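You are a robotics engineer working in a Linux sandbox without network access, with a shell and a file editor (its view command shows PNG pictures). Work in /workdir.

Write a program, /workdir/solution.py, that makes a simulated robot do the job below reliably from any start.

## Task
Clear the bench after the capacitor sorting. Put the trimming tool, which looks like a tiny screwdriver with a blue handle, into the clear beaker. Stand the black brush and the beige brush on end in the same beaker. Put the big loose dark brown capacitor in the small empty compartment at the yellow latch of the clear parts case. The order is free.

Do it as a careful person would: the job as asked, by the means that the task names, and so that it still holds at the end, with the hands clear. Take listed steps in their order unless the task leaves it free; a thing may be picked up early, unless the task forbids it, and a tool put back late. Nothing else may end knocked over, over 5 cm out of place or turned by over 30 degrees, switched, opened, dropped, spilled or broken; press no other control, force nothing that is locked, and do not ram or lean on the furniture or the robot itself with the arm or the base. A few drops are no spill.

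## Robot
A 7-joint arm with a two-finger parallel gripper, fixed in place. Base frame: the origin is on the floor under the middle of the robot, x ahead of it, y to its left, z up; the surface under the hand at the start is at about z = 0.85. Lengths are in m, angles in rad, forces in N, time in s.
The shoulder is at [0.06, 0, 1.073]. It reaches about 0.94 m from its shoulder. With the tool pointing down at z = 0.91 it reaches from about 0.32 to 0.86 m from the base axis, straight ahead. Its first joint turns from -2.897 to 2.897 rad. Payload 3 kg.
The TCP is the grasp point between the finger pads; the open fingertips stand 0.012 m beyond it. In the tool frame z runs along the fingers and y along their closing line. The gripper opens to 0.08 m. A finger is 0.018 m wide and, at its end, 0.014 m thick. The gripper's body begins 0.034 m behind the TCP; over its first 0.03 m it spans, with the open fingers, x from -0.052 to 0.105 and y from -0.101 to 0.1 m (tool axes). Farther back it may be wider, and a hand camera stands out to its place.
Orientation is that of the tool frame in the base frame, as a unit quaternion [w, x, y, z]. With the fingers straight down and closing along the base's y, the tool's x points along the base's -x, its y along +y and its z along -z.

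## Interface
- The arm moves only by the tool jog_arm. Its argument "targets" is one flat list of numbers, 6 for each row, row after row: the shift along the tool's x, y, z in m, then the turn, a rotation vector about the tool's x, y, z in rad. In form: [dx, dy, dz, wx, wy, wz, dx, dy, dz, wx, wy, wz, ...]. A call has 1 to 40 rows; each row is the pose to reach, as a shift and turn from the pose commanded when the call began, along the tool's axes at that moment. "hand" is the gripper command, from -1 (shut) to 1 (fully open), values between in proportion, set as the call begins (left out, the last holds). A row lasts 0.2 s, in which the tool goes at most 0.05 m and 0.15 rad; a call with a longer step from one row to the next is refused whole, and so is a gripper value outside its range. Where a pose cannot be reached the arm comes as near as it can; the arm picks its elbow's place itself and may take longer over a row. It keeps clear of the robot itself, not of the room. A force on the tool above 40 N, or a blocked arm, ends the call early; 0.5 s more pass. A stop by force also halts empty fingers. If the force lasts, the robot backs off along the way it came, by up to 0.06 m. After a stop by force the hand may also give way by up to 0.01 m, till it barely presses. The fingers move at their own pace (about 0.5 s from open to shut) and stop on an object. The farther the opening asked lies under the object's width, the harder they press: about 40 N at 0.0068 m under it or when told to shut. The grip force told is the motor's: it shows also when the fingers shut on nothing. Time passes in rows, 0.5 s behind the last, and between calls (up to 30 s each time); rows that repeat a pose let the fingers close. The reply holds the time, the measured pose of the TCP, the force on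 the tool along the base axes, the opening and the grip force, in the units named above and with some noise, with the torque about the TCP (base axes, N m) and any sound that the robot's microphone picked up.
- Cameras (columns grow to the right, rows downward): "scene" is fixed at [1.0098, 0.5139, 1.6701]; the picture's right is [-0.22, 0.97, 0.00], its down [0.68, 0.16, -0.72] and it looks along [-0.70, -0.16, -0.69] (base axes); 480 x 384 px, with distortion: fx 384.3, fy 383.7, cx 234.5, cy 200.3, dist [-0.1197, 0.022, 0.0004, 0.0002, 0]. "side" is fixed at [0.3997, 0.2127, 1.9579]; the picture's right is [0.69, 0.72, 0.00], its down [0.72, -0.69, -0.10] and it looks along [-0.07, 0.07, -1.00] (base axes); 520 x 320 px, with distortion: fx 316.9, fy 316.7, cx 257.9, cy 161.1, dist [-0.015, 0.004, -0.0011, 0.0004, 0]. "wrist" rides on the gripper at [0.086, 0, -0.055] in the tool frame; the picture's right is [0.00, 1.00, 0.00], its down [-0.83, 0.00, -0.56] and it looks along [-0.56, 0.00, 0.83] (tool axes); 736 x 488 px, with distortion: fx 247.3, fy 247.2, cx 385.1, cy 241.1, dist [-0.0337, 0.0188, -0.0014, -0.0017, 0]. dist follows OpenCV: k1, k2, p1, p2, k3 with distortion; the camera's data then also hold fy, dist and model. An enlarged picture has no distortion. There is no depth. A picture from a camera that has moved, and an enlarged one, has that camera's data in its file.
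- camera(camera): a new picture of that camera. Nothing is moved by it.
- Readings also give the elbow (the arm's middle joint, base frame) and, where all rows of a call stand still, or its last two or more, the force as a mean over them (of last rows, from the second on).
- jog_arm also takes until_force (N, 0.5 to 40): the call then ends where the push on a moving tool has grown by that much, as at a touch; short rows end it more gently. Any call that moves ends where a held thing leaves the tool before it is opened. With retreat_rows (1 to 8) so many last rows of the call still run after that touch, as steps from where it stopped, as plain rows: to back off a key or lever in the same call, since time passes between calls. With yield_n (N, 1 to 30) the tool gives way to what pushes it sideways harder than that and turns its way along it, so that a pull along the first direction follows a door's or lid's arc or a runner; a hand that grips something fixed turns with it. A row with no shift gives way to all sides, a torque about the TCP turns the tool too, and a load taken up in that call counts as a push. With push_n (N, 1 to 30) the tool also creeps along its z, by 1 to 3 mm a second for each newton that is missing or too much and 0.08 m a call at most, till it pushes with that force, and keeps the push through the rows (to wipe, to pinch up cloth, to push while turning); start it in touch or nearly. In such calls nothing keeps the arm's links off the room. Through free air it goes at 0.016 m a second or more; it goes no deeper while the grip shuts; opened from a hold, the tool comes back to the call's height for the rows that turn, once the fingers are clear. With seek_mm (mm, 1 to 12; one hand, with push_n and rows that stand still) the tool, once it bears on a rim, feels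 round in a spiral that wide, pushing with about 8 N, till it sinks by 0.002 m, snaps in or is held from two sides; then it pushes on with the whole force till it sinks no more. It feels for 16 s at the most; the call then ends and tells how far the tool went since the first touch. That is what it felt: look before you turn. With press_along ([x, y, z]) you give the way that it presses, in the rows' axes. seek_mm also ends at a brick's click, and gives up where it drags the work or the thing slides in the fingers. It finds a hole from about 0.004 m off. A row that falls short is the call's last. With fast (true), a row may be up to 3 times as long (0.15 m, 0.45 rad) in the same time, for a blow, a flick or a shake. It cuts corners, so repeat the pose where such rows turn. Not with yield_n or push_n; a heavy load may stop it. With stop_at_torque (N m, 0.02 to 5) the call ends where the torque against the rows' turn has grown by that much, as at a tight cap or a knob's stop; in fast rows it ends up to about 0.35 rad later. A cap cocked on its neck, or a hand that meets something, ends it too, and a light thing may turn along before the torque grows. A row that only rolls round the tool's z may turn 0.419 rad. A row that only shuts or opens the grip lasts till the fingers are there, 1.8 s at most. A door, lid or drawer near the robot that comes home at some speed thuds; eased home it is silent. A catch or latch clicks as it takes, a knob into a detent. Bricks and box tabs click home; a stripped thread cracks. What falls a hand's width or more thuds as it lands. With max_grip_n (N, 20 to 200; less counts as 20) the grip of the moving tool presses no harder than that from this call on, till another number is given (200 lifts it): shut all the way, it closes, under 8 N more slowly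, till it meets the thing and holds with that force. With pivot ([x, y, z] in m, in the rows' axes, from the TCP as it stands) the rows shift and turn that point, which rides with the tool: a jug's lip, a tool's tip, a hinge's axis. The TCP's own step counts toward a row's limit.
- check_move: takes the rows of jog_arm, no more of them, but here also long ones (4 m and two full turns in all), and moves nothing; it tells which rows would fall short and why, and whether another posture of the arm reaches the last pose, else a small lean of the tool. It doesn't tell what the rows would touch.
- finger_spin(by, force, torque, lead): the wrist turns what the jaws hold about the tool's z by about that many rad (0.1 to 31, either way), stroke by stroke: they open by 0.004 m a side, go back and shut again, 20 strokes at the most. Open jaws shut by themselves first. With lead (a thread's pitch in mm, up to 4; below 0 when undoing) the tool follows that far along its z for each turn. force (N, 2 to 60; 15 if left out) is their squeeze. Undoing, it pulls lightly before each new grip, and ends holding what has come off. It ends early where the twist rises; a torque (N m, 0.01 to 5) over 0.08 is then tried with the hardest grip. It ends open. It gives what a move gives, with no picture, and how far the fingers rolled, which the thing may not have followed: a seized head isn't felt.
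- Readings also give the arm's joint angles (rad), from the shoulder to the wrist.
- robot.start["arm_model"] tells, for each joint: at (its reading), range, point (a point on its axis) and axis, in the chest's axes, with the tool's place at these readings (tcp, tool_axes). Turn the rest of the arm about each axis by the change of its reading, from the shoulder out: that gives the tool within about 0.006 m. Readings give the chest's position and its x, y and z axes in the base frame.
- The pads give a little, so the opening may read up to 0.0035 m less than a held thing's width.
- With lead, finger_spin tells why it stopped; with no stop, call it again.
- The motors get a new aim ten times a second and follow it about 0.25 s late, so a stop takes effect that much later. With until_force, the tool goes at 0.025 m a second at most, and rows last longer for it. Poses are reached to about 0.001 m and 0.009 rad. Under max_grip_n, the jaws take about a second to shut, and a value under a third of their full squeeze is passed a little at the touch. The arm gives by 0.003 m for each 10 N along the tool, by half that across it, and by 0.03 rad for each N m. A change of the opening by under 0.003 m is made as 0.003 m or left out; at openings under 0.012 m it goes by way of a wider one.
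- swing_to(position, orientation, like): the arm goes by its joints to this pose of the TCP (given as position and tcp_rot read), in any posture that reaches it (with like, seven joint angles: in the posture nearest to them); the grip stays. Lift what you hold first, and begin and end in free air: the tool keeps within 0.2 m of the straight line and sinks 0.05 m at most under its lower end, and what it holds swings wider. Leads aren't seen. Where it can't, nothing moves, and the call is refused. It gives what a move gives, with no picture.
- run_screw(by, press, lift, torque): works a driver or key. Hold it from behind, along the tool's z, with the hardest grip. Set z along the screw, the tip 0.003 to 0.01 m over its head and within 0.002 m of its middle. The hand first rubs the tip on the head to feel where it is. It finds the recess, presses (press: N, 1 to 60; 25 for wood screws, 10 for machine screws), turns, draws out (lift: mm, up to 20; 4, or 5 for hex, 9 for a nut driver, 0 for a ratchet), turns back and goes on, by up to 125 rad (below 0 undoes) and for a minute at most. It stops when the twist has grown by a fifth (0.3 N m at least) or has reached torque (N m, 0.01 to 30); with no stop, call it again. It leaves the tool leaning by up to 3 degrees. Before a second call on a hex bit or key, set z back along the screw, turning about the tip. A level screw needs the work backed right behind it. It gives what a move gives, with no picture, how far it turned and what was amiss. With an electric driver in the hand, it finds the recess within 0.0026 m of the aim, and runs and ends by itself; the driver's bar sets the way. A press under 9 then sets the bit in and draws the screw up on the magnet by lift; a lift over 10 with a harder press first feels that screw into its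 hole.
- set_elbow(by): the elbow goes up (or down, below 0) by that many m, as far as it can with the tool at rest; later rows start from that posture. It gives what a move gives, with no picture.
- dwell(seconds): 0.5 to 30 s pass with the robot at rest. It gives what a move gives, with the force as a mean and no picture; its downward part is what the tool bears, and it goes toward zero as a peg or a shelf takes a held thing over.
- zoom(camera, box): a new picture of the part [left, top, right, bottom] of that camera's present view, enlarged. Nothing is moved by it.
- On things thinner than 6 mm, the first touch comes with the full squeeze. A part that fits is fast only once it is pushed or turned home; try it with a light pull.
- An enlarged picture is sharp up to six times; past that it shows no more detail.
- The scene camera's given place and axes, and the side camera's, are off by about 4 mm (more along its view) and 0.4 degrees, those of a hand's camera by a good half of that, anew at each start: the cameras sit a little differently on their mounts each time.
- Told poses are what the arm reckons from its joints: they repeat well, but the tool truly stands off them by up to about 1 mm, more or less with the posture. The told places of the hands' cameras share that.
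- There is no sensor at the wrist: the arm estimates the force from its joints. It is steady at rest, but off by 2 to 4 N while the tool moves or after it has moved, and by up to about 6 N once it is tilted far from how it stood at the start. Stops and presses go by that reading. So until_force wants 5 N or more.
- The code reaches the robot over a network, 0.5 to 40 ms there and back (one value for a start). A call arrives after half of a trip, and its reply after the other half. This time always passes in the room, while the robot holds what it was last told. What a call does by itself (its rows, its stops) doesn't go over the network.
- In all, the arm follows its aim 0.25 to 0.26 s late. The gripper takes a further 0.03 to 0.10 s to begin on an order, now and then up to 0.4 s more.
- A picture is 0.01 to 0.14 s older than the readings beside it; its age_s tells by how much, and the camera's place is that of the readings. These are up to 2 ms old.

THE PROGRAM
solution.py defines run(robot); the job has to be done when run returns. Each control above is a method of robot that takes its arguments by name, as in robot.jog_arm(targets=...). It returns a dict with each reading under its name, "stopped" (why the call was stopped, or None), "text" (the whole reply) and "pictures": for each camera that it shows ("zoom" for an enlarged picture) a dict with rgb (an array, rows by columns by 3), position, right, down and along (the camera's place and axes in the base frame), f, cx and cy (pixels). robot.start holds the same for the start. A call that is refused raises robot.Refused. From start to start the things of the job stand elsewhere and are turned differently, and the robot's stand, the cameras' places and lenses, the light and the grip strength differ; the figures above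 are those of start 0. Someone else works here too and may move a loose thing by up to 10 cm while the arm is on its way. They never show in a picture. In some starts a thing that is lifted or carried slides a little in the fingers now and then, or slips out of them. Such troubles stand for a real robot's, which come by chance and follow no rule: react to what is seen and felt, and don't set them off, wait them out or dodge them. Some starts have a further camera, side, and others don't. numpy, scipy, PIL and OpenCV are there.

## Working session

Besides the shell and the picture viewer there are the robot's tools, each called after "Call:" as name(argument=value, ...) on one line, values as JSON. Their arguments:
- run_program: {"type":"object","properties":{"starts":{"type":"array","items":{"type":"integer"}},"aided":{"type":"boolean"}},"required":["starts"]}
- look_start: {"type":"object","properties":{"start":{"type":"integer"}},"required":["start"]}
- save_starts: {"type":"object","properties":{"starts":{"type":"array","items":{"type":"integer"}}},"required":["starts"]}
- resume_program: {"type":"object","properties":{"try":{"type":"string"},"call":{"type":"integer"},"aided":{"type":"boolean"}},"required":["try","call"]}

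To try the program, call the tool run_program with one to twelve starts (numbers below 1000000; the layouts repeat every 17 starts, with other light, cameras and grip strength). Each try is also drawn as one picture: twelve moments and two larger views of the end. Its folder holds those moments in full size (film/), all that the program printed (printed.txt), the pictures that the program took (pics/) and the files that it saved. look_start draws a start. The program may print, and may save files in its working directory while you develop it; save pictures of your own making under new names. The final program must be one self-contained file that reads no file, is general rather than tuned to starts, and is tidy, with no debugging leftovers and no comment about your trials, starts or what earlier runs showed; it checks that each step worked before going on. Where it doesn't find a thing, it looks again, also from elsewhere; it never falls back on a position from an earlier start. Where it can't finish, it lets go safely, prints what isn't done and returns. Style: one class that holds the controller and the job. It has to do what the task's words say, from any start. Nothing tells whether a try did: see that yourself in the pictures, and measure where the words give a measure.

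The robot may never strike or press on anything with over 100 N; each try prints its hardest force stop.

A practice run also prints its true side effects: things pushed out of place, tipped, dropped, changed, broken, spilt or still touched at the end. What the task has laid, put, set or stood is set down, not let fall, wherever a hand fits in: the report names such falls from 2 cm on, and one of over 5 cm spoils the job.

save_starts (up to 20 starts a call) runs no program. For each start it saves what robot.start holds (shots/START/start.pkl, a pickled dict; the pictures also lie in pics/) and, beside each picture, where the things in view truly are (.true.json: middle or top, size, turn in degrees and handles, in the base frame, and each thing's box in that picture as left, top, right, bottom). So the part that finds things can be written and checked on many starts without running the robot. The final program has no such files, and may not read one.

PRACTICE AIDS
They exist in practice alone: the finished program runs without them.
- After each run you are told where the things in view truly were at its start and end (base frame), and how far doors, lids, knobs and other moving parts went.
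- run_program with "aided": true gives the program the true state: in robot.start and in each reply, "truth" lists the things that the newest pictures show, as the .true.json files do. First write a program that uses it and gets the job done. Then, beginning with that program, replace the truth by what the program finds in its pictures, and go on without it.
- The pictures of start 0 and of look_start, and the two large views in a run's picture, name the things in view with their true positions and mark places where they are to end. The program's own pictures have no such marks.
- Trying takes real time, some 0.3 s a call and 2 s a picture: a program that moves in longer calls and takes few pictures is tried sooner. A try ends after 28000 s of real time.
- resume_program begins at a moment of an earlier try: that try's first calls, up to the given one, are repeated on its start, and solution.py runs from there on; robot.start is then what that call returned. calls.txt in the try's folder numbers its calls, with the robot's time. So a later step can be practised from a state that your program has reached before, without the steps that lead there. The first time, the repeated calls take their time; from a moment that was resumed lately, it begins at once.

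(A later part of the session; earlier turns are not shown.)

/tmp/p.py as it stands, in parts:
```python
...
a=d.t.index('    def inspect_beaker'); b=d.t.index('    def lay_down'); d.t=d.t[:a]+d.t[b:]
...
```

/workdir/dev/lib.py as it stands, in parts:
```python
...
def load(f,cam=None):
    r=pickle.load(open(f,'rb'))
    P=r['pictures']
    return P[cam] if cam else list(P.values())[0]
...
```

```bash
cd /workdir; cat > /tmp/spec50.json <<E
{"712":[0.483,0.101,0.48,0.677],"713":[0.522,0.198,0.409,0.678],"714":[0.488,0.282,0.445,0.713],"715":[0.417,0.214,0.445,0.713],"716":[0.293,0.31,0.409,0.678],"717":[0.24,0.274,0.374,0.713],"718":[0.418,0.221,0.445,0.713],"719":[0.335,0.27,0.445,0.713],"720":[0.375,0.234,0.48,0.678],"721":[0.511,-0.226,0.768,0.189],"722":[0.43,0.387,0.445,0.713],"723":[0.461,-0.042,0.818,0.239]}
E
python3 dev/ends.py 050 /tmp/spec50.json; ls runs/050_start718/pics | grep png | tr '\n' ' '; echo; ls runs/050_start720/pics | grep png | tr '\n' ' '; echo; sed -n 28,100p runs/050_start720/calls.txt | tr '\n' ';'
```

```text
000_scene.png 000_side.png 000_wrist.png 005_wrist.png 007_wrist.png 009_wrist.png 012_wrist.png 014_wrist.png 017_wrist.png 019_wrist.png 022_wrist.png 025_wrist.png 037_wrist.png 046_wrist.png 048_wrist.png 051_wrist.png 053_wrist.png 057_wrist.png 069_wrist.png 079_wrist.png 081_wrist.png 084_wrist.png 086_wrist.png 090_wrist.png 098_wrist.png 100_wrist.png 102_wrist.png 105_wrist.png 107_wrist.png 110_wrist.png 121_wrist.png 130_wrist.png 132_wrist.png 135_wrist.png 137_wrist.png 140_wrist.png 150_wrist.png 158_wrist.png 
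000_scene.png 000_side.png 000_wrist.png 002_wrist.png 005_wrist.png 007_wrist.png 009_wrist.png 012_wrist.png 015_wrist.png 017_wrist.png 020_wrist.png 023_wrist.png 035_wrist.png 044_wrist.png 046_wrist.png 049_wrist.png 052_wrist.png 055_wrist.png 065_wrist.png 068_wrist.png 070_wrist.png 073_wrist.png 075_wrist.png 078_wrist.png 095_wrist.png 098_wrist.png 108_wrist.png 117_wrist.png 119_wrist.png 122_wrist.png 124_wrist.png 127_wrist.png 144_wrist.png 147_wrist.png 157_wrist.png 167_wrist.png 169_wrist.png 171_wrist.png 174_wrist.png 177_wrist.png 187_wrist.png 194_wrist.png 
28 52.7 s camera;29 57.7 s jog_arm;30 59.2 s jog_arm;31 60.5 s jog_arm;32 62.5 s jog_arm;33 64.0 s jog_arm;34 66.1 s jog_arm;35 66.2 s camera;36 68.0 s jog_arm;37 68.0 s camera;38 71.3 s jog_arm;39 71.3 s camera;40 76.3 s jog_arm;41 76.3 s camera;42 76.9 s check_move;43 79.6 s jog_arm;44 79.7 s camera;45 80.6 s jog_arm;46 83.3 s jog_arm;47 84.5 s jog_arm;48 85.5 s jog_arm;49 86.8 s jog_arm;50 90.3 s jog_arm;51 93.4 s jog_arm;52 93.4 s camera;53 95.9 s jog_arm;54 95.9 s camera;55 99.1 s jog_arm;56 99.1 s camera;57 104.7 s jog_arm;58 104.7 s camera;59 106.0 s jog_arm;60 106.0 s camera;61 106.8 s check_move;62 109.2 s jog_arm;63 109.2 s camera;64 110.1 s jog_arm;65 112.7 s jog_arm;66 114.2 s jog_arm;67 115.5 s jog_arm;68 116.8 s jog_arm;69 116.9 s check_move;70 116.9 s check_move;71 122.8 s jog_arm;72 123.8 s jog_arm;73 125.5 s jog_arm;74 126.6 s jog_arm;75 128.3 s jog_arm;76 131.7 s jog_arm;77 131.7 s camera;78 132.2 s check_move;79 135.9 s jog_arm;80 135.9 s camera;81 136.9 s jog_arm;82 139.6 s jog_arm;83 141.4 s jog_arm;84 142.7 s jog_arm;85 144.0 s jog_arm;86 145.2 s check_move;87 148.9 s jog_arm;88 148.9 s camera;89 150.1 s jog_arm;90 154.8 s jog_arm;91 156.4 s jog_arm;92 157.7 s jog_arm;93 159.6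 s jog_arm;94 161.1 s jog_arm;95 163.5 s jog_arm;96 163.5 s camera;97 165.8 s jog_arm;98 165.8 s camera;99 169.1 s jog_arm;100 169.1 s camera;
```

View /workdir/dev/ends_050.png

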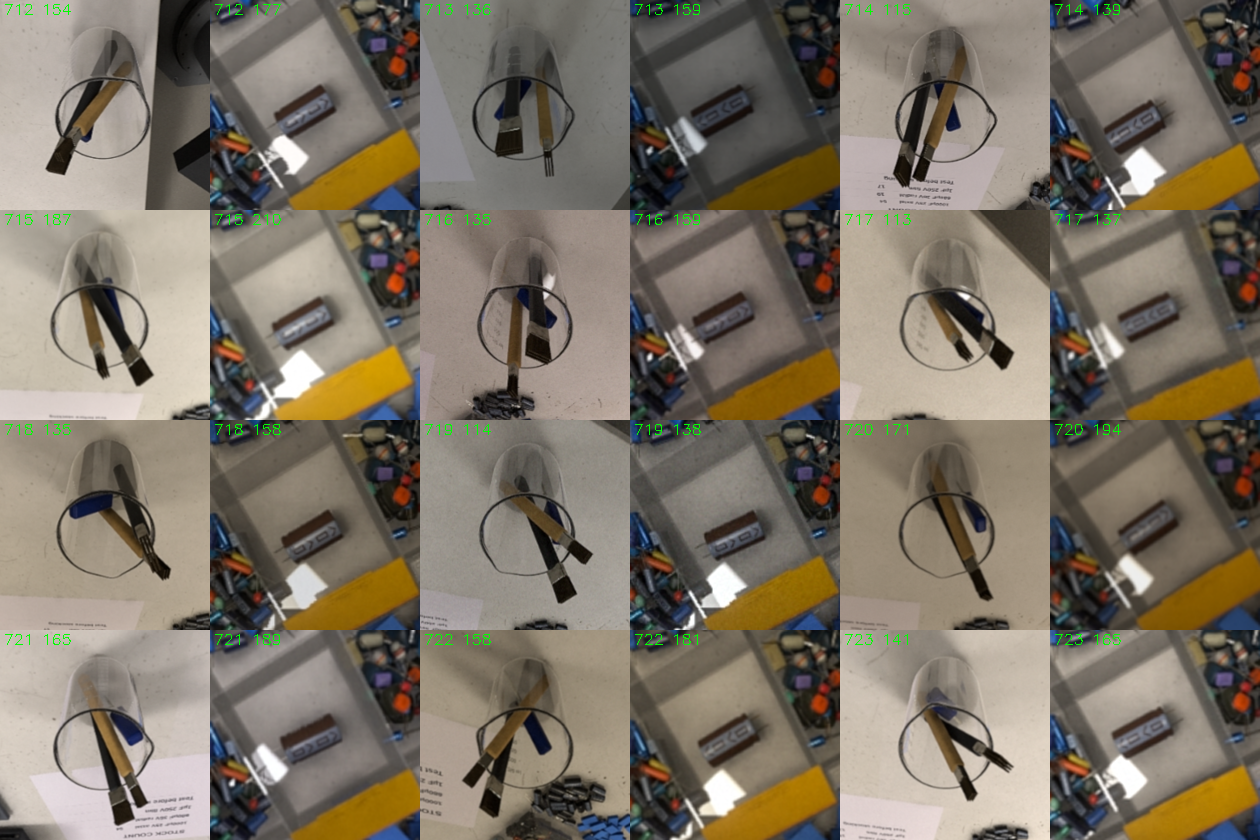

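```bash
cd /workdir; python3 - <<E
import cv2, numpy as np
L=[]
for r,ns in (('718',('086','090','098','107')),('720',('052','055','065','075'))):
    row=[]
    for n in ns:
        im=cv2.imread(f'runs/050_start{r}/pics/{n}_wrist.png')
        im=cv2.resize(im,None,fx=0.55,fy=0.55,interpolation=cv2.INTER_AREA)
        cv2.putText(im,r+':'+n,(4,14),0,0.5,(0,255,0),1); row.append(im)
    L.append(np.hstack(row))
cv2.imwrite('/tmp/a.png',np.vstack(L))
E
```

```text
(no output)
```

View /tmp/a.png

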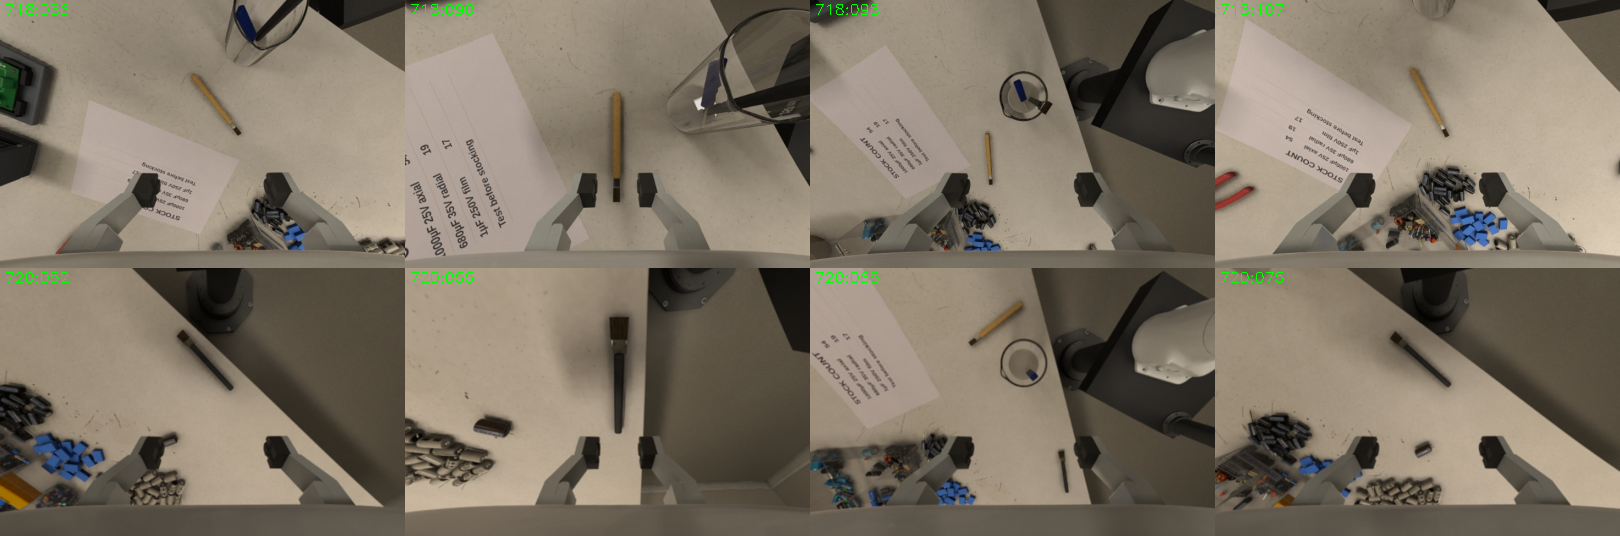

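```bash
cd /workdir; python3 - <<E
import cv2, json, numpy as np
def ground(r,n,u,v):
    j=json.load(open(f'runs/050_start{r}/pics/{n}_wrist.json')); j=j.get('camera',j) if isinstance(j.get('camera'),dict) else j
    K=np.array([[j['f'],0,j['cx']],[0,j.get('fy',j['f']),j['cy']],[0,0,1]])
    x,y=cv2.undistortPoints(np.array([[[u/0.55,v/0.55]]]),K,np.array(j.get('dist',[0]*5),float))[0,0]
    d=x*np.array(j['right'])+y*np.array(j['down'])+np.array(j['along']); p=np.array(j['position'])
    return (p+d*(0.855-p[2])/d[2])[:2].round(3)
print('718 before',ground(718,'086',194,74),ground(718,'086',239,134),'after',ground(718,'107',1414-1215,69),ground(718,'107',1447-1215,136))
print('720 before',ground(720,'052',181,332-268),ground(720,'052',232,389-268),'after',ground(720,'075',1394-1215,335-268),ground(720,'075',1449-1215,385-268))
E
```

```text
718 before [0.51  0.239] [0.462 0.362] after [0.459 0.322] [0.412 0.444]
720 before [0.133 0.403] [0.05  0.504] after [0.187 0.379] [0.109 0.479]
```

Call:
run_program(starts=[724,725,726,727,728,729,730,731,732,733,734,735])

```text
start 724: the program ran to its end; ended at 234 s after 133 calls; force stops 0; side effects: none; picture: runs/051_start724/film.png
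truly, at the start (base frame, m): trimming tool middle [0.1, 0.673, 0.854], turned -158.0 degrees; lab beaker middle [0.383, 0.184, 0.897], turned 114.0 degrees; board brush middle [0.255, 0.398, 0.855], turned 90.0 degrees; flux brush middle [0.614, 0.195, 0.855], turned 174.0 degrees; 4700 microfarad radial capacitor middle [0.071, 0.559, 0.859], turned -43.0 degrees; empty latch compartment top [0.445, 0.713, 0.852], turned -60.0 degrees
truly, at the end (base frame, m): trimming tool middle [0.382, 0.188, 0.884], turned 151.0 degrees; lab beaker middle [0.383, 0.184, 0.897], turned 114.0 degrees; board brush middle [0.382, 0.203, 0.92], turned 171.0 degrees; flux brush middle [0.368, 0.177, 0.92], turned -88.0 degrees; 4700 microfarad radial capacitor middle [0.446, 0.712, 0.861], turned -59.0 degrees; empty latch compartment top [0.445, 0.713, 0.852], turned -60.0 degrees; case latch middle [0.405, 0.689, 0.907], slid to 0.0 (shut 0.012, open 0.0); film capacitor middle [0.354, 0.681, 0.861], turned 168.0 degrees; film capacitor middle [0.384, 0.662, 0.861], turned -135.0 degrees; film capacitor middle [0.363, 0.654, 0.861], turned -64.0 degrees; film capacitor middle [0.367, 0.691, 0.854], turned -48.0 degrees; film capacitor middle [0.388, 0.67, 0.854], turned -149.0 degrees; film capacitor middle [0.348, 0.67, 0.854], turned 77.0 degrees; film capacitor middle [0.377, 0.705, 0.854], turned 131.0 degrees; film capacitor middle [0.384, 0.633, 0.861], turned -165.0 degrees; film capacitor middle [0.402, 0.684, 0.855], turned 121.0 degrees
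truly, parts that move: alcohol pump dish slides from 0 (shut) to 7 (open) mm: -0 at the start, -0 to -0 on the way, -0 at the end; case latch slides from 12 (shut) to 0 (open) mm: 0 at the start, 0 to 0 on the way, 0 at the end; fan switch slides from 0 (shut) to 14 (open) mm: 0 at the start, 0 to 0 on the way, 0 at the end
Putting away the trimming tool.
Putting away the black brush.
Putting away the beige brush.
Putting away the capacitor.
The bench is cleared.

start 725: the program ran to its end; ended at 218 s after 130 calls; force stops 0; side effects: none; picture: runs/051_start725/film.png
truly, at the start (base frame, m): trimming tool middle [0.044, 0.505, 0.854], turned 172.0 degrees; lab beaker middle [0.346, 0.305, 0.897], turned -96.0 degrees; board brush middle [0.256, 0.447, 0.855], turned -89.0 degrees; flux brush middle [0.448, 0.17, 0.855], turned 41.0 degrees; 4700 microfarad radial capacitor middle [0.11, 0.619, 0.859], turned -102.0 degrees; empty latch compartment top [0.409, 0.677, 0.852], turned -60.0 degrees; 680 microfarad radial capacitor middle [0.347, 0.502, 0.856], turned -50.0 degrees; 680 microfarad radial capacitor middle [0.359, 0.505, 0.858], turned 143.0 degrees; 680 microfarad radial capacitor middle [0.36, 0.485, 0.856], turned 166.0 degrees; 680 microfarad radial capacitor middle [0.353, 0.52, 0.856], turned -37.0 degrees; 680 microfarad radial capacitor middle [0.388, 0.492, 0.859], turned 139.0 degrees; 680 microfarad radial capacitor middle [0.372, 0.513, 0.856], turned 142.0 degrees; 680 microfarad radial capacitor middle [0.395, 0.502, 0.86], turned 141.0 degrees; 680 microfarad radial capacitor middle [0.371, 0.529, 0.86], turned -89.0 degrees; 680 microfarad radial capacitor middle [0.359, 0.53, 0.856], turned -89.0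 degrees; 680 microfarad radial capacitor middle [0.383, 0.524, 0.859], turned -89.0 degrees
truly, at the end (base frame, m): trimming tool middle [0.348, 0.304, 0.883], turned -41.0 degrees; lab beaker middle [0.346, 0.305, 0.897], turned -96.0 degrees; board brush middle [0.328, 0.296, 0.92], turned 53.0 degrees; flux brush middle [0.354, 0.305, 0.919], turned 167.0 degrees; 4700 microfarad radial capacitor middle [0.41, 0.68, 0.861], turned -59.0 degrees; empty latch compartment top [0.409, 0.677, 0.852], turned -60.0 degrees; case latch middle [0.369, 0.654, 0.907], slid to 0.0 (shut 0.012, open 0.0); 22 microfarad axial capacitor middle [0.35, 0.727, 0.874], turned -42.0 degrees; 47 microfarad 25 volt radial capacitor middle [0.364, 0.704, 0.864], turned -47.0 degrees; 470 microfarad 25 volt radial capacitor middle [0.353, 0.723, 0.866], turned -131.0 degrees; bead capacitor middle [0.377, 0.71, 0.864], turned -12.0 degrees; film capacitor middle [0.318, 0.646, 0.861], turned 168.0 degrees; 22 microfarad radial capacitor middle [0.384, 0.727, 0.869], turned 12.0 degrees; film capacitor middle [0.342, 0.67, 0.854], turned 131.0 degrees; film capacitor middle [0.349, 0.627, 0.861], turned -135.0 degrees; 470 microfarad 25 volt radial capacitor middle [0.37, 0.705, 0.857], turned 121.0 degrees
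truly, parts that move: alcohol pump dish slides from 0 (shut) to 7 (open) mm: -0 at the start, -0 to -0 on the way, -0 at the end; fan switch slides from 0 (shut) to 14 (open) mm: 0 at the start, 0 to 0 on the way, 0 at the end; case latch slides from 12 (shut) to 0 (open) mm: 0 at the start, 0 to 0 on the way, 0 at the end
Putting away the trimming tool.
Putting away the black brush.
Putting away the beige brush.
Putting away the capacitor.
The bench is cleared.

start 726: the program ran to its end; ended at 247 s after 146 calls; force stops 0; side effects: none; picture: runs/051_start726/film.png
truly, at the start (base frame, m): trimming tool middle [0.317, 0.45, 0.854], turned -171.0 degrees; lab beaker middle [0.428, 0.294, 0.897], turned 155.0 degrees; board brush middle [0.097, 0.484, 0.855], turned -160.0 degrees; flux brush middle [0.491, 0.124, 0.855], turned 178.0 degrees; 4700 microfarad radial capacitor middle [0.174, 0.57, 0.859], turned -50.0 degrees; empty latch compartment top [0.48, 0.678, 0.852], turned -60.0 degrees; 1000 microfarad axial capacitor middle [0.193, 0.691, 0.857], turned 18.0 degrees; 1000 microfarad axial capacitor middle [0.236, 0.684, 0.857], turned 31.0 degrees; 1000 microfarad axial capacitor middle [0.22, 0.696, 0.858], turned 31.0 degrees; 1000 microfarad axial capacitor middle [0.171, 0.716, 0.862], turned 68.0 degrees; 1000 microfarad axial capacitor middle [0.189, 0.716, 0.857], turned -115.0 degrees; 1000 microfarad axial capacitor middle [0.277, 0.675, 0.857], turned 19.0 degrees; 1000 microfarad axial capacitor middle [0.268, 0.687, 0.86], turned -158.0 degrees; 1000 microfarad axial capacitor middle [0.211, 0.724, 0.857], turned 89.0 degrees; 1000 microfarad axial capacitor middle [0.247, 0.706, 0.857], turned 20.0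 degrees
truly, at the end (base frame, m): trimming tool middle [0.418, 0.309, 0.894], turned -42.0 degrees; lab beaker middle [0.428, 0.294, 0.897], turned 155.0 degrees; board brush middle [0.427, 0.302, 0.914], turned 92.0 degrees; flux brush middle [0.41, 0.289, 0.92], turned 92.0 degrees; 4700 microfarad radial capacitor middle [0.478, 0.683, 0.861], turned -59.0 degrees; empty latch compartment top [0.48, 0.678, 0.852], turned -60.0 degrees; case latch middle [0.44, 0.654, 0.907], slid to 0.0 (shut 0.012, open 0.0); film capacitor middle [0.389, 0.646, 0.861], turned 168.0 degrees; 22 microfarad axial capacitor middle [0.421, 0.727, 0.874], turned -42.0 degrees; film capacitor middle [0.419, 0.627, 0.861], turned -135.0 degrees; 47 microfarad 25 volt radial capacitor middle [0.434, 0.704, 0.864], turned -47.0 degrees; film capacitor middle [0.413, 0.67, 0.854], turned 131.0 degrees; film capacitor middle [0.402, 0.656, 0.854], turned -47.0 degrees; film capacitor middle [0.399, 0.619, 0.861], turned -64.0 degrees; 470 microfarad 25 volt radial capacitor middle [0.423, 0.723, 0.866], turned -131.0 degrees; bead capacitor middle [0.447, 0.71, 0.864], turned -12.0 degrees
truly, parts that move: case latch slides from 12 (shut) to 0 (open) mm: 0 at the start, 0 to 0 on the way, 0 at the end; alcohol pump dish slides from 0 (shut) to 7 (open) mm: -0 at the start, -0 to -0 on the way, -0 at the end; fan switch slides from 0 (shut) to 14 (open) mm: 0 at the start, 0 to 0 on the way, 0 at the end
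Putting away the trimming tool.
Putting away the black brush.
Trouble: it is no longer under the hand.
Putting away the black brush.
Putting away the beige brush.
Putting away the capacitor.
The bench is cleared.

start 727: the program ran to its end; ended at 196 s after 112 calls; force stops 0; side effects: none; picture: runs/051_start727/film.png
truly, at the start (base frame, m): trimming tool middle [0.053, 0.538, 0.854], turned -161.0 degrees; lab beaker middle [0.244, 0.302, 0.897], turned 103.0 degrees; board brush middle [0.149, 0.548, 0.855], turned -138.0 degrees; flux brush middle [0.572, 0.176, 0.855], turned 175.0 degrees; 4700 microfarad radial capacitor middle [0.105, 0.627, 0.859], turned 57.0 degrees; empty latch compartment top [0.409, 0.678, 0.852], turned -60.0 degrees; case latch middle [0.369, 0.654, 0.907], slid to 0.0 (shut 0.012, open 0.0); film capacitor middle [0.268, 0.63, 0.854], turned -91.0 degrees; 1000 microfarad axial capacitor middle [0.206, 0.675, 0.857], turned 19.0 degrees; film capacitor middle [0.296, 0.612, 0.854], turned 42.0 degrees; 680 microfarad radial capacitor middle [0.347, 0.503, 0.856], turned -50.0 degrees; 1000 microfarad axial capacitor middle [0.165, 0.684, 0.857], turned 31.0 degrees; 680 microfarad radial capacitor middle [0.352, 0.52, 0.856], turned -37.0 degrees; 1000 microfarad axial capacitor middle [0.231, 0.677, 0.86], turned 91.0 degrees; film capacitor middle [0.328, 0.619, 0.861], turned -64.0 degrees; 1000 microfarad axial capacitor middle [0.197, 0.687, 0.86], turned -158.0 degrees
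truly, at the end (base frame, m): trimming tool middle [0.246, 0.309, 0.884], turned 6.0 degrees; lab beaker middle [0.245, 0.302, 0.897], turned 104.0 degrees; board brush middle [0.242, 0.308, 0.915], turned 144.0 degrees; flux brush middle [0.24, 0.287, 0.92], turned -45.0 degrees; 4700 microfarad radial capacitor middle [0.407, 0.685, 0.861], turned 114.0 degrees; empty latch compartment top [0.409, 0.678, 0.852], turned -60.0 degrees; case latch middle [0.369, 0.654, 0.907], slid to 0.0 (shut 0.012, open 0.0); 22 microfarad axial capacitor middle [0.35, 0.727, 0.874], turned -42.0 degrees; 47 microfarad 25 volt radial capacitor middle [0.364, 0.704, 0.864], turned -47.0 degrees; 470 microfarad 25 volt radial capacitor middle [0.352, 0.723, 0.866], turned -131.0 degrees; bead capacitor middle [0.377, 0.71, 0.864], turned -12.0 degrees; 22 microfarad radial capacitor middle [0.384, 0.727, 0.869], turned 12.0 degrees; film capacitor middle [0.318, 0.646, 0.861], turned 168.0 degrees; film capacitor middle [0.342, 0.67, 0.854], turned 131.0 degrees; film capacitor middle [0.348, 0.627, 0.861], turned -135.0 degrees; 22 microfarad radial capacitor middle [0.362, 0.73, 0.866], turned -57.0 degrees
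truly, parts that move: case latch slides from 12 (shut) to 0 (open) mm: 0 at the start, 0 to 0 on the way, 0 at the end; alcohol pump dish slides from 0 (shut) to 7 (open) mm: -0 at the start, -0 to -0 on the way, -0 at the end; fan switch slides from 0 (shut) to 14 (open) mm: 0 at the start, 0 to 0 on the way, 0 at the end
Putting away the trimming tool.
Putting away the black brush.
Putting away the beige brush.
Putting away the capacitor.
The bench is cleared.

start 728: the program ran to its end; ended at 253 s after 152 calls; force stops 0; side effects: none; picture: runs/051_start728/film.png
truly, at the start (base frame, m): trimming tool middle [0.143, 0.528, 0.854], turned 1.0 degrees; lab beaker middle [0.345, 0.248, 0.897], turned 127.0 degrees; board brush middle [0.258, 0.458, 0.855], turned 171.0 degrees; flux brush middle [0.514, 0.197, 0.855], turned -12.0 degrees; 4700 microfarad radial capacitor middle [0.045, 0.556, 0.859], turned 101.0 degrees; empty latch compartment top [0.445, 0.713, 0.852], turned -60.0 degrees; 680 microfarad radial capacitor middle [0.382, 0.538, 0.856], turned -50.0 degrees; 680 microfarad radial capacitor middle [0.395, 0.521, 0.856], turned 166.0 degrees; 680 microfarad radial capacitor middle [0.395, 0.541, 0.858], turned 143.0 degrees; 680 microfarad radial capacitor middle [0.388, 0.555, 0.856], turned -37.0 degrees; 680 microfarad radial capacitor middle [0.424, 0.527, 0.859], turned 139.0 degrees; 680 microfarad radial capacitor middle [0.408, 0.548, 0.856], turned 142.0 degrees; 680 microfarad radial capacitor middle [0.43, 0.537, 0.86], turned 141.0 degrees; 680 microfarad radial capacitor middle [0.394, 0.565, 0.856], turned -89.0 degrees; 680 microfarad radial capacitor middle [0.406, 0.565, 0.86], turned -89.0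 degrees; 680 microfarad radial capacitor middle [0.418, 0.559, 0.859], turned -89.0 degrees
truly, at the end (base frame, m): trimming tool middle [0.324, 0.257, 0.895], turned -6.0 degrees; lab beaker middle [0.345, 0.248, 0.897], turned 127.0 degrees; board brush middle [0.336, 0.262, 0.918], turned 118.0 degrees; flux brush middle [0.336, 0.244, 0.915], turned 174.0 degrees; 4700 microfarad radial capacitor middle [0.439, 0.721, 0.861], turned 122.0 degrees; empty latch compartment top [0.445, 0.713, 0.852], turned -60.0 degrees; case latch middle [0.405, 0.689, 0.907], slid to 0.0 (shut 0.012, open 0.0); film capacitor middle [0.354, 0.681, 0.861], turned 168.0 degrees; film capacitor middle [0.384, 0.662, 0.861], turned -135.0 degrees; film capacitor middle [0.363, 0.654, 0.861], turned -64.0 degrees; film capacitor middle [0.367, 0.691, 0.854], turned -48.0 degrees; film capacitor middle [0.388, 0.67, 0.854], turned -149.0 degrees; film capacitor middle [0.348, 0.67, 0.854], turned 77.0 degrees; film capacitor middle [0.377, 0.705, 0.854], turned 131.0 degrees; film capacitor middle [0.384, 0.633, 0.861], turned -165.0 degrees; film capacitor middle [0.346, 0.711, 0.854], turned 130.0 degrees
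truly, parts that move: alcohol pump dish slides from 0 (shut) to 7 (open) mm: -0 at the start, -0 to -0 on the way, -0 at the end; case latch slides from 12 (shut) to 0 (open) mm: 0 at the start, 0 to 0 on the way, 0 at the end
Putting away the trimming tool.
Putting away the black brush.
Trouble: the fingers did not close on it.
Putting away the black brush.
Putting away the beige brush.
Putting away the capacitor.
The bench is cleared.

start 729: the program ran to its end; ended at 291 s after 168 calls; force stops 0; side effects: none; picture: runs/051_start729/film.png
truly, at the start (base frame, m): trimming tool middle [0.288, 0.463, 0.854], turned 65.0 degrees; lab beaker middle [0.483, 0.101, 0.897], turned 96.0 degrees; board brush middle [0.122, 0.461, 0.855], turned -144.0 degrees; flux brush middle [0.579, 0.092, 0.855], turned -130.0 degrees; 4700 microfarad radial capacitor middle [0.218, 0.626, 0.859], turned 97.0 degrees; empty latch compartment top [0.48, 0.678, 0.852], turned -60.0 degrees
truly, at the end (base frame, m): trimming tool middle [0.485, 0.122, 0.894], turned -112.0 degrees; lab beaker middle [0.483, 0.101, 0.897], turned 96.0 degrees; board brush middle [0.486, 0.114, 0.918], turned 83.0 degrees; flux brush middle [0.494, 0.099, 0.916], turned 33.0 degrees; 4700 microfarad radial capacitor middle [0.474, 0.685, 0.861], turned 117.0 degrees; empty latch compartment top [0.48, 0.678, 0.852], turned -60.0 degrees; case latch middle [0.44, 0.654, 0.907], slid to 0.0 (shut 0.012, open 0.0); film capacitor middle [0.389, 0.646, 0.861], turned 168.0 degrees; 22 microfarad axial capacitor middle [0.421, 0.727, 0.874], turned -42.0 degrees; film capacitor middle [0.419, 0.627, 0.861], turned -135.0 degrees; 47 microfarad 25 volt radial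 capacitor middle [0.434, 0.704, 0.864], turned -47.0 degrees; film capacitor middle [0.413, 0.67, 0.854], turned 131.0 degrees; film capacitor middle [0.402, 0.656, 0.854], turned -47.0 degrees; 470 microfarad 25 volt radial capacitor middle [0.423, 0.723, 0.866], turned -131.0 degrees; film capacitor middle [0.399, 0.619, 0.861], turned -64.0 degrees; bead capacitor middle [0.447, 0.71, 0.864], turned -12.0 degrees
truly, parts that move: case latch slides from 12 (shut) to 0 (open) mm: 0 at the start, 0 to 0 on the way, 0 at the end; alcohol pump dish slides from 0 (shut) to 7 (open) mm: -0 at the start, -0 to -0 on the way, -0 at the end; fan switch slides from 0 (shut) to 14 (open) mm: 0 at the start, 0 to 0 on the way, 0 at the end
Putting away the trimming tool.
Putting away the black brush.
Trouble: it slipped from the fingers.
Putting away the black brush.
Putting away the beige brush.
Putting away the capacitor.
The bench is cleared.

start 730: the program ran to its end; ended at 198 s after 114 calls; force stops 0; side effects: none; picture: runs/051_start730/film.png
truly, at the start (base frame, m): trimming tool middle [-0.012, 0.501, 0.854], turned 157.0 degrees; lab beaker middle [0.522, 0.198, 0.897], turned 62.0 degrees; board brush middle [0.171, 0.443, 0.855], turned -168.0 degrees; flux brush middle [0.216, 0.306, 0.855], turned 159.0 degrees; 4700 microfarad radial capacitor middle [0.09, 0.589, 0.859], turned -82.0 degrees; empty latch compartment top [0.409, 0.678, 0.852], turned -60.0 degrees; 1000 microfarad axial capacitor middle [0.122, 0.691, 0.857], turned 18.0 degrees; 1000 microfarad axial capacitor middle [0.101, 0.716, 0.862], turned 68.0 degrees; 1000 microfarad axial capacitor middle [0.118, 0.715, 0.857], turned -115.0 degrees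; 1000 microfarad axial capacitor middle [0.15, 0.696, 0.858], turned 31.0 degrees; 1000 microfarad axial capacitor middle [0.165, 0.684, 0.857], turned 31.0 degrees; 1000 microfarad axial capacitor middle [0.141, 0.724, 0.857], turned 89.0 degrees; 1000 microfarad axial capacitor middle [0.111, 0.751, 0.858], turned 78.0 degrees; 1000 microfarad axial capacitor middle [0.206, 0.675, 0.857], turned 19.0 degrees; 1000 microfarad axial capacitor middle [0.176, 0.706, 0.857], turned 20.0 degrees; 1000 microfarad axial capacitor middle [0.197, 0.687, 0.86], turned -158.0 degrees
truly, at the end (base frame, m): trimming tool middle [0.523, 0.217, 0.894], turned -92.0 degrees; lab beaker middle [0.522, 0.198, 0.897], turned 62.0 degrees; board brush middle [0.53, 0.205, 0.915], turned 73.0 degrees; flux brush middle [0.51, 0.213, 0.919], turned 72.0 degrees; 4700 microfarad radial capacitor middle [0.41, 0.681, 0.861], turned -58.0 degrees; empty latch compartment top [0.409, 0.678, 0.852], turned -60.0 degrees; case latch middle [0.369, 0.654, 0.907], slid to 0.0 (shut 0.012, open 0.0); 22 microfarad axial capacitor middle [0.35, 0.727, 0.874], turned -42.0 degrees; 47 microfarad 25 volt radial capacitor middle [0.364, 0.704, 0.864], turned -47.0 degrees; 470 microfarad 25 volt radial capacitor middle [0.352, 0.723, 0.866], turned -131.0 degrees; bead capacitor middle [0.377, 0.71, 0.864], turned -12.0 degrees; film capacitor middle [0.318, 0.646, 0.861], turned 168.0 degrees; 22 microfarad radial capacitor middle [0.384, 0.727, 0.869], turned 12.0 degrees; film capacitor middle [0.342, 0.67, 0.854], turned 131.0 degrees; film capacitor middle [0.348, 0.627, 0.861], turned -135.0 degrees; 22 microfarad radial capacitor middle [0.362, 0.73, 0.866], turned -57.0 degrees
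truly, parts that move: alcohol pump dish slides from 0 (shut) to 7 (open) mm: -0 at the start, -0 to -0 on the way, -0 at the end; fan switch slides from 0 (shut) to 14 (open) mm: 0 at the start, 0 to 0 on the way, 0 at the end; case latch slides from 12 (shut) to 0 (open) mm: 0 at the start, 0 to 0 on the way, 0 at the end
Putting away the trimming tool.
Putting away the black brush.
Putting away the beige brush.
Putting away the capacitor.
The bench is cleared.

start 731: the program ran to its end; ended at 205 s after 112 calls; force stops 0; side effects: none; picture: runs/051_start731/film.png
truly, at the start (base frame, m): trimming tool middle [0.047, 0.546, 0.854], turned 73.0 degrees; lab beaker middle [0.488, 0.281, 0.897], turned -23.0 degrees; board brush middle [0.256, 0.564, 0.855], turned -160.0 degrees; flux brush middle [0.501, 0.119, 0.855], turned -55.0 degrees; 4700 microfarad radial capacitor middle [0.132, 0.61, 0.859], turned -118.0 degrees; empty latch compartment top [0.445, 0.713, 0.852], turned -60.0 degrees; 680 microfarad radial capacitor middle [0.424, 0.527, 0.859], turned 139.0 degrees; 680 microfarad radial capacitor middle [0.395, 0.521, 0.856], turned 166.0 degrees; 680 microfarad radial capacitor middle [0.43, 0.537, 0.86], turned 141.0 degrees; 680 microfarad radial capacitor middle [0.46, 0.516, 0.856], turned -105.0 degrees; 680 microfarad radial capacitor middle [0.395, 0.541, 0.858], turned 143.0 degrees; 680 microfarad radial capacitor middle [0.408, 0.548, 0.856], turned 142.0 degrees; 680 microfarad radial capacitor middle [0.452, 0.53, 0.856], turned -97.0 degrees; stock sheet middle [0.657, 0.402, 0.85], its own corners [[0.476, 0.416, 0.851], [0.705, 0.227, 0.85], [0.839, 0.389, 0.851], [0.61, 0.578, 0.85]], 100%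 lying open; 680 microfarad radial capacitor middle [0.426, 0.551, 0.86], turned 173.0 degrees; 680 microfarad radial capacitor middle [0.382, 0.538, 0.856], turned -50.0 degrees
truly, at the end (base frame, m): trimming tool middle [0.486, 0.279, 0.884], turned -84.0 degrees; lab beaker middle [0.488, 0.281, 0.897], turned -22.0 degrees; board brush middle [0.513, 0.281, 0.92], turned -1.0 degrees; flux brush middle [0.471, 0.275, 0.92], turned 110.0 degrees; 4700 microfarad radial capacitor middle [0.441, 0.72, 0.861], turned -58.0 degrees; empty latch compartment top [0.445, 0.713, 0.852], turned -60.0 degrees; case latch middle [0.405, 0.689, 0.907], slid to 0.0 (shut 0.012, open 0.0); film capacitor middle [0.354, 0.681, 0.861], turned 168.0 degrees; film capacitor middle [0.384, 0.662, 0.861], turned -135.0 degrees; film capacitor middle [0.363, 0.654, 0.861], turned -64.0 degrees; film capacitor middle [0.367, 0.691, 0.854], turned -48.0 degrees; film capacitor middle [0.388, 0.67, 0.854], turned -149.0 degrees; film capacitor middle [0.348, 0.67, 0.854], turned 77.0 degrees; film capacitor middle [0.377, 0.705, 0.854], turned 131.0 degrees; film capacitor middle [0.384, 0.633, 0.861], turned -165.0 degrees; film capacitor middle [0.346, 0.711, 0.854], turned 130.0 degrees
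truly, parts that move: alcohol pump dish slides from 0 (shut) to 7 (open) mm: -0 at the start, -0 to -0 on the way, -0 at the end; case latch slides from 12 (shut) to 0 (open) mm: 0 at the start, 0 to 0 on the way, 0 at the end; fan switch slides from 0 (shut) to 14 (open) mm: 0 at the start, 0 to 0 on the way, 0 at the end
Putting away the trimming tool.
Putting away the black brush.
Putting away the beige brush.
Putting away the capacitor.
The bench is cleared.

start 732: the program ran to its end; ended at 244 s after 150 calls; force stops 0; side effects: none; picture: runs/051_start732/film.png
truly, at the start (base frame, m): trimming tool middle [0.15, 0.445, 0.854], turned -22.0 degrees; lab beaker middle [0.417, 0.214, 0.897], turned -130.0 degrees; board brush middle [0.326, 0.424, 0.855], turned -131.0 degrees; flux brush middle [0.271, 0.302, 0.855], turned -83.0 degrees; 4700 microfarad radial capacitor middle [0.145, 0.611, 0.859], turned 139.0 degrees; empty latch compartment top [0.445, 0.713, 0.852], turned -60.0 degrees; 680 microfarad radial capacitor middle [0.395, 0.521, 0.856], turned 166.0 degrees; 680 microfarad radial capacitor middle [0.424, 0.527, 0.859], turned 139.0 degrees; 680 microfarad radial capacitor middle [0.43, 0.537, 0.86], turned 141.0 degrees; 680 microfarad radial capacitor middle [0.395, 0.541, 0.858], turned 143.0 degrees; 680 microfarad radial capacitor middle [0.408, 0.548, 0.856], turned 142.0 degrees; 680 microfarad radial capacitor middle [0.46, 0.516, 0.856], turned -105.0 degrees; 680 microfarad radial capacitor middle [0.382, 0.538, 0.856], turned -50.0 degrees
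truly, at the end (base frame, m): trimming tool middle [0.414, 0.218, 0.885], turned 31.0 degrees; lab beaker middle [0.417, 0.214, 0.897], turned -130.0 degrees; board brush middle [0.412, 0.218, 0.914], turned 140.0 degrees; flux brush middle [0.415, 0.207, 0.919], turned 95.0 degrees; 4700 microfarad radial capacitor middle [0.439, 0.721, 0.861], turned 120.0 degrees; empty latch compartment top [0.445, 0.713, 0.852], turned -60.0 degrees; case latch middle [0.405, 0.689, 0.907], slid to 0.0 (shut 0.012, open 0.0); film capacitor middle [0.354, 0.681, 0.861], turned 168.0 degrees; film capacitor middle [0.384, 0.662, 0.861], turned -135.0 degrees; film capacitor middle [0.363, 0.654, 0.861], turned -64.0 degrees; film capacitor middle [0.367, 0.691, 0.854], turned -48.0 degrees; film capacitor middle [0.388, 0.67, 0.854], turned -149.0 degrees; film capacitor middle [0.348, 0.67, 0.854], turned 77.0 degrees; film capacitor middle [0.377, 0.705, 0.854], turned 131.0 degrees; film capacitor middle [0.384, 0.633, 0.861], turned -165.0 degrees; film capacitor middle [0.346, 0.711, 0.854], turned 130.0 degrees
truly, parts that move: alcohol pump dish slides from 0 (shut) to 7 (open) mm: -0 at the start, -0 to -0 on the way, -0 at the end; case latch slides from 12 (shut) to 0 (open) mm: 0 at the start, 0 to 0 on the way, 0 at the end
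Putting away the trimming tool.
Putting away the black brush.
Putting away the beige brush.
Putting away the capacitor.
The bench is cleared.

start 733: the program ran to its end; ended at 189 s after 113 calls; force stops 0; side effects: none; picture: runs/051_start733/film.png
truly, at the start (base frame, m): trimming tool middle [0.225, 0.518, 0.854], turned -82.0 degrees; lab beaker middle [0.293, 0.31, 0.897], turned 109.0 degrees; board brush middle [0.166, 0.578, 0.855], turned -137.0 degrees; flux brush middle [0.419, 0.271, 0.855], turned 13.0 degrees; 4700 microfarad radial capacitor middle [0.098, 0.597, 0.859], turned 132.0 degrees; empty latch compartment top [0.409, 0.677, 0.852], turned -60.0 degrees; 680 microfarad radial capacitor middle [0.388, 0.492, 0.859], turned 139.0 degrees; 680 microfarad radial capacitor middle [0.395, 0.502, 0.86], turned 141.0 degrees; 680 microfarad radial capacitor middle [0.36, 0.485, 0.856], turned 166.0 degrees; 680 microfarad radial capacitor middle [0.424, 0.48, 0.856], turned -105.0 degrees; 680 microfarad radial capacitor middle [0.359, 0.505, 0.858], turned 143.0 degrees; 680 microfarad radial capacitor middle [0.391, 0.515, 0.86], turned 173.0 degrees; 680 microfarad radial capacitor middle [0.372, 0.513, 0.856], turned 142.0 degrees; 680 microfarad radial capacitor middle [0.416, 0.495, 0.856], turned -97.0 degrees; 680 microfarad radial capacitor middle [0.44, 0.505, 0.856], turned -73.0 degrees; 680 microfarad radial capacitor middle [0.4, 0.527, 0.859], turned 173.0 degrees
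truly, at the end (base frame, m): trimming tool middle [0.276, 0.322, 0.894], turned -29.0 degrees; lab beaker middle [0.293, 0.31, 0.897], turned 109.0 degrees; board brush middle [0.29, 0.319, 0.915], turned 137.0 degrees; flux brush middle [0.273, 0.308, 0.919], turned 134.0 degrees; 4700 microfarad radial capacitor middle [0.406, 0.688, 0.861], turned 121.0 degrees; empty latch compartment top [0.409, 0.677, 0.852], turned -60.0 degrees; case latch middle [0.369, 0.654, 0.907], slid to 0.0 (shut 0.012, open 0.0); 22 microfarad axial capacitor middle [0.35, 0.727, 0.874], turned -42.0 degrees; 47 microfarad 25 volt radial capacitor middle [0.364, 0.704, 0.864], turned -47.0 degrees; 470 microfarad 25 volt radial capacitor middle [0.353, 0.723, 0.866], turned -131.0 degrees; bead capacitor middle [0.377, 0.71, 0.864], turned -12.0 degrees; film capacitor middle [0.318, 0.646, 0.861], turned 168.0 degrees; 22 microfarad radial capacitor middle [0.384, 0.727, 0.869], turned 12.0 degrees; film capacitor middle [0.342, 0.67, 0.854], turned 131.0 degrees; film capacitor middle [0.349, 0.627, 0.861], turned -135.0 degrees; 22 microfarad radial capacitor middle [0.362, 0.73, 0.866], turned -57.0 degrees
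truly, parts that move: alcohol pump dish slides from 0 (shut) to 7 (open) mm: -0 at the start, -0 to -0 on the way, -0 at the end; fan switch slides from 0 (shut) to 14 (open) mm: 0 at the start, 0 to 0 on the way, 0 at the end; case latch slides from 12 (shut) to 0 (open) mm: 0 at the start, 0 to 0 on the way, 0 at the end
Putting away the trimming tool.
Putting away the black brush.
Putting away the beige brush.
Putting away the capacitor.
The bench is cleared.

start 734: the program ran to its end; ended at 257 s after 149 calls; force stops 0; side effects: none; picture: runs/051_start734/film.png
truly, at the start (base frame, m): trimming tool middle [-0.03, 0.576, 0.854], turned 166.0 degrees; lab beaker middle [0.24, 0.274, 0.897], turned 118.0 degrees; board brush middle [0.097, 0.442, 0.855], turned -180.0 degrees; flux brush middle [0.32, 0.352, 0.855], turned -25.0 degrees; 4700 microfarad radial capacitor middle [0.073, 0.664, 0.859], turned -64.0 degrees; empty latch compartment top [0.374, 0.713, 0.852], turned -60.0 degrees; 680 microfarad radial capacitor middle [0.324, 0.521, 0.856], turned 166.0 degrees; 680 microfarad radial capacitor middle [0.353, 0.527, 0.859], turned 139.0 degrees; 680 microfarad radial capacitor middle [0.36, 0.537, 0.86], turned 141.0 degrees; 680 microfarad radial capacitor middle [0.324, 0.541, 0.858], turned 143.0 degrees; 680 microfarad radial capacitor middle [0.337, 0.548, 0.856], turned 142.0 degrees; 680 microfarad radial capacitor middle [0.389, 0.516, 0.856], turned -105.0 degrees; 680 microfarad radial capacitor middle [0.355, 0.551, 0.86], turned 173.0 degrees; 680 microfarad radial capacitor middle [0.312, 0.538, 0.856], turned -50.0 degrees; 680 microfarad radial capacitor middle [0.381, 0.53, 0.856], turned -97.0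 degrees; 680 microfarad radial capacitor middle [0.364, 0.562, 0.859], turned 173.0 degrees
truly, at the end (base frame, m): trimming tool middle [0.232, 0.274, 0.884], turned -85.0 degrees; lab beaker middle [0.24, 0.274, 0.897], turned 118.0 degrees; board brush middle [0.231, 0.276, 0.914], turned 160.0 degrees; flux brush middle [0.243, 0.278, 0.918], turned -143.0 degrees; 4700 microfarad radial capacitor middle [0.374, 0.712, 0.861], turned -59.0 degrees; empty latch compartment top [0.374, 0.713, 0.852], turned -60.0 degrees; case latch middle [0.334, 0.689, 0.907], slid to 0.0 (shut 0.012, open 0.0); 22 microfarad axial capacitor middle [0.315, 0.763, 0.874], turned -42.0 degrees; 47 microfarad 25 volt radial capacitor middle [0.329, 0.74, 0.864], turned -47.0 degrees; film capacitor middle [0.283, 0.681, 0.861], turned 168.0 degrees; 470 microfarad 25 volt radial capacitor middle [0.317, 0.759, 0.866], turned -131.0 degrees; bead capacitor middle [0.342, 0.745, 0.864], turned -12.0 degrees; film capacitor middle [0.313, 0.662, 0.861], turned -135.0 degrees; film capacitor middle [0.307, 0.705, 0.854], turned 131.0 degrees; 22 microfarad radial capacitor middle [0.349, 0.762, 0.869], turned 12.0 degrees; film capacitor middle [0.331, 0.684, 0.855], turned 121.0 degrees
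truly, parts that move: fan switch slides from 0 (shut) to 14 (open) mm: 0 at the start, 0 to 0 on the way, 0 at the end; alcohol pump dish slides from 0 (shut) to 7 (open) mm: -0 at the start, -0 to -0 on the way, -0 at the end; case latch slides from 12 (shut) to 0 (open) mm: 0 at the start, 0 to 0 on the way, 0 at the end
Putting away the trimming tool.
Putting away the black brush.
Putting away the beige brush.
Trouble: the fingers did not close on it.
Putting away the beige brush.
Putting away the capacitor.
The bench is cleared.

start 735: the program ran to its end; ended at 214 s after 126 calls; force stops 0; side effects: none; picture: runs/051_start735/film.png
truly, at the start (base frame, m): trimming tool middle [0.162, 0.525, 0.854], turned 20.0 degrees; lab beaker middle [0.418, 0.221, 0.897], turned -115.0 degrees; board brush middle [0.231, 0.4, 0.855], turned -147.0 degrees; flux brush middle [0.489, 0.302, 0.855], turned 113.0 degrees; 4700 microfarad radial capacitor middle [0.07, 0.551, 0.859], turned 102.0 degrees; empty latch compartment top [0.445, 0.713, 0.852], turned -60.0 degrees; 1000 microfarad axial capacitor middle [0.157, 0.726, 0.857], turned 18.0 degrees
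truly, at the end (base frame, m): trimming tool middle [0.422, 0.237, 0.894], turned -144.0 degrees; lab beaker middle [0.418, 0.221, 0.897], turned -115.0 degrees; board brush middle [0.407, 0.23, 0.917], turned 101.0 degrees; flux brush middle [0.408, 0.216, 0.916], turned 155.0 degrees; 4700 microfarad radial capacitor middle [0.438, 0.72, 0.861], turned 120.0 degrees; empty latch compartment top [0.445, 0.713, 0.852], turned -60.0 degrees; case latch middle [0.404, 0.689, 0.907], slid to 0.0 (shut 0.012, open 0.0); film capacitor middle [0.353, 0.682, 0.861], turned 168.0 degrees; film capacitor middle [0.384, 0.662, 0.861], turned -135.0 degrees; film capacitor middle [0.363, 0.654, 0.861], turned -64.0 degrees; film capacitor middle [0.367, 0.691, 0.854], turned -47.0 degrees; film capacitor middle [0.387, 0.67, 0.854], turned -149.0 degrees; film capacitor middle [0.348, 0.67, 0.854], turned 77.0 degrees; film capacitor middle [0.377, 0.705, 0.854], turned 131.0 degrees; film capacitor middle [0.384, 0.633, 0.861], turned -165.0 degrees; film capacitor middle [0.401, 0.684, 0.855], turned 121.0 degrees
truly, parts that move: alcohol pump dish slides from 0 (shut) to 7 (open) mm: -0 at the start, -0 to -0 on the way, -0 at the end; case latch slides from 12 (shut) to 0 (open) mm: 0 at the start, 0 to 0 on the way, 0 at the end
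Putting away the trimming tool.
Putting away the black brush.
Trouble: it is no longer under the hand.
Putting away the black brush.
Putting away the beige brush.
Putting away the capacitor.
The bench is cleared.
```

```bash
cd /workdir; cat > /tmp/spec51.json <<E
{"724":[0.383,0.184,0.445,0.713],"725":[0.346,0.305,0.409,0.677],"726":[0.428,0.294,0.48,0.678],"727":[0.245,0.302,0.409,0.678],"728":[0.345,0.248,0.445,0.713],"729":[0.483,0.101,0.48,0.678],"730":[0.522,0.198,0.409,0.678],"731":[0.488,0.281,0.445,0.713],"732":[0.417,0.214,0.445,0.713],"733":[0.293,0.31,0.409,0.677],"734":[0.24,0.274,0.374,0.713],"735":[0.418,0.221,0.445,0.713]}
E
python3 dev/ends.py 051 /tmp/spec51.json; cat runs/049_*/printed.txt runs/050_*/printed.txt runs/051_*/printed.txt | grep -v Putting | sort | uniq -c; grep -c slipped runs/049_*/printed.txt runs/05[01]_*/printed.txt | grep -v ':0'; cmp solution.py runs/051_start735/solution.py && echo "solution unchanged"; grep -nE "open\(|truth|pickle|imwrite|np\.(load|save)" solution.py
```

```text
     36 The bench is cleared.
      6 Trouble: it is no longer under the hand.
      6 Trouble: it slipped from the fingers.
      4 Trouble: the fingers did not close on it.
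      2 Trouble: the hand met something on its way down.
runs/049_start704/printed.txt:3
runs/050_start715/printed.txt:2
runs/051_start729/printed.txt:1
solution unchanged
```

View /workdir/dev/ends_051.png

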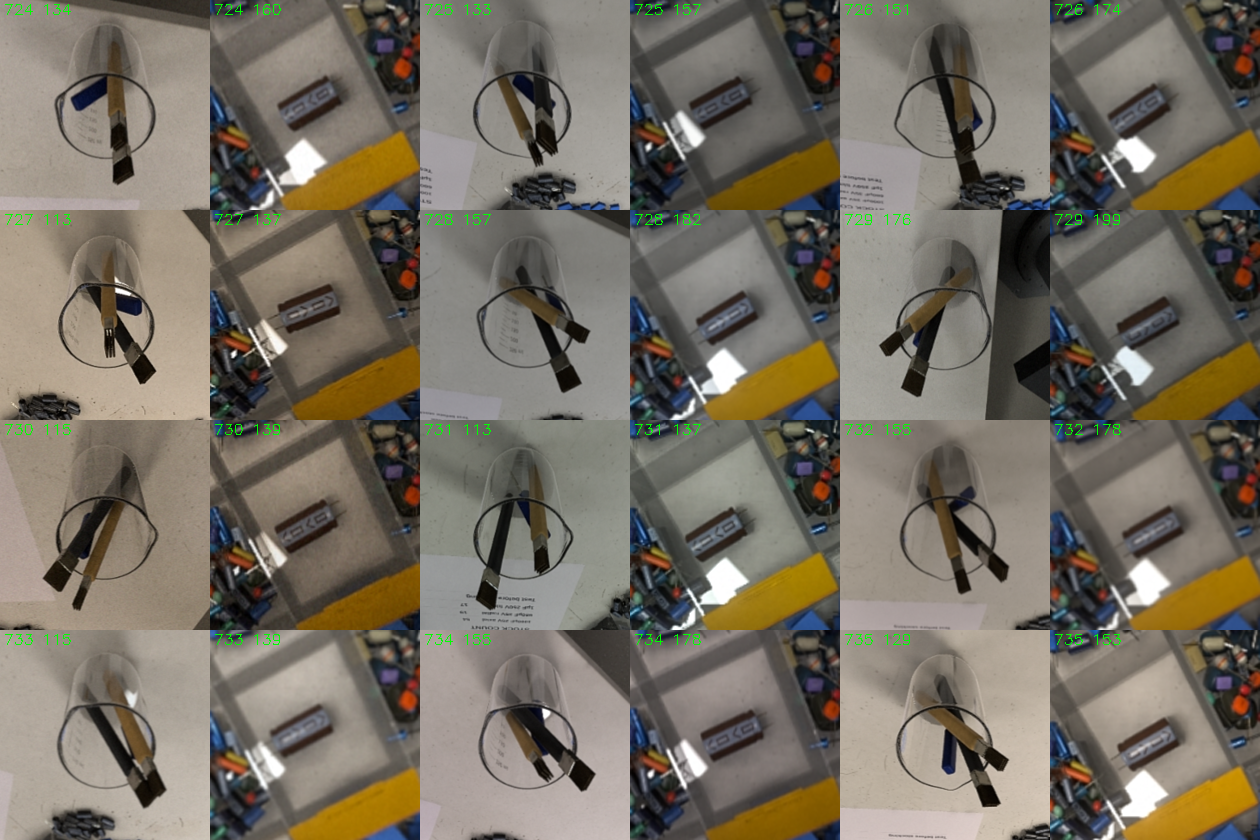

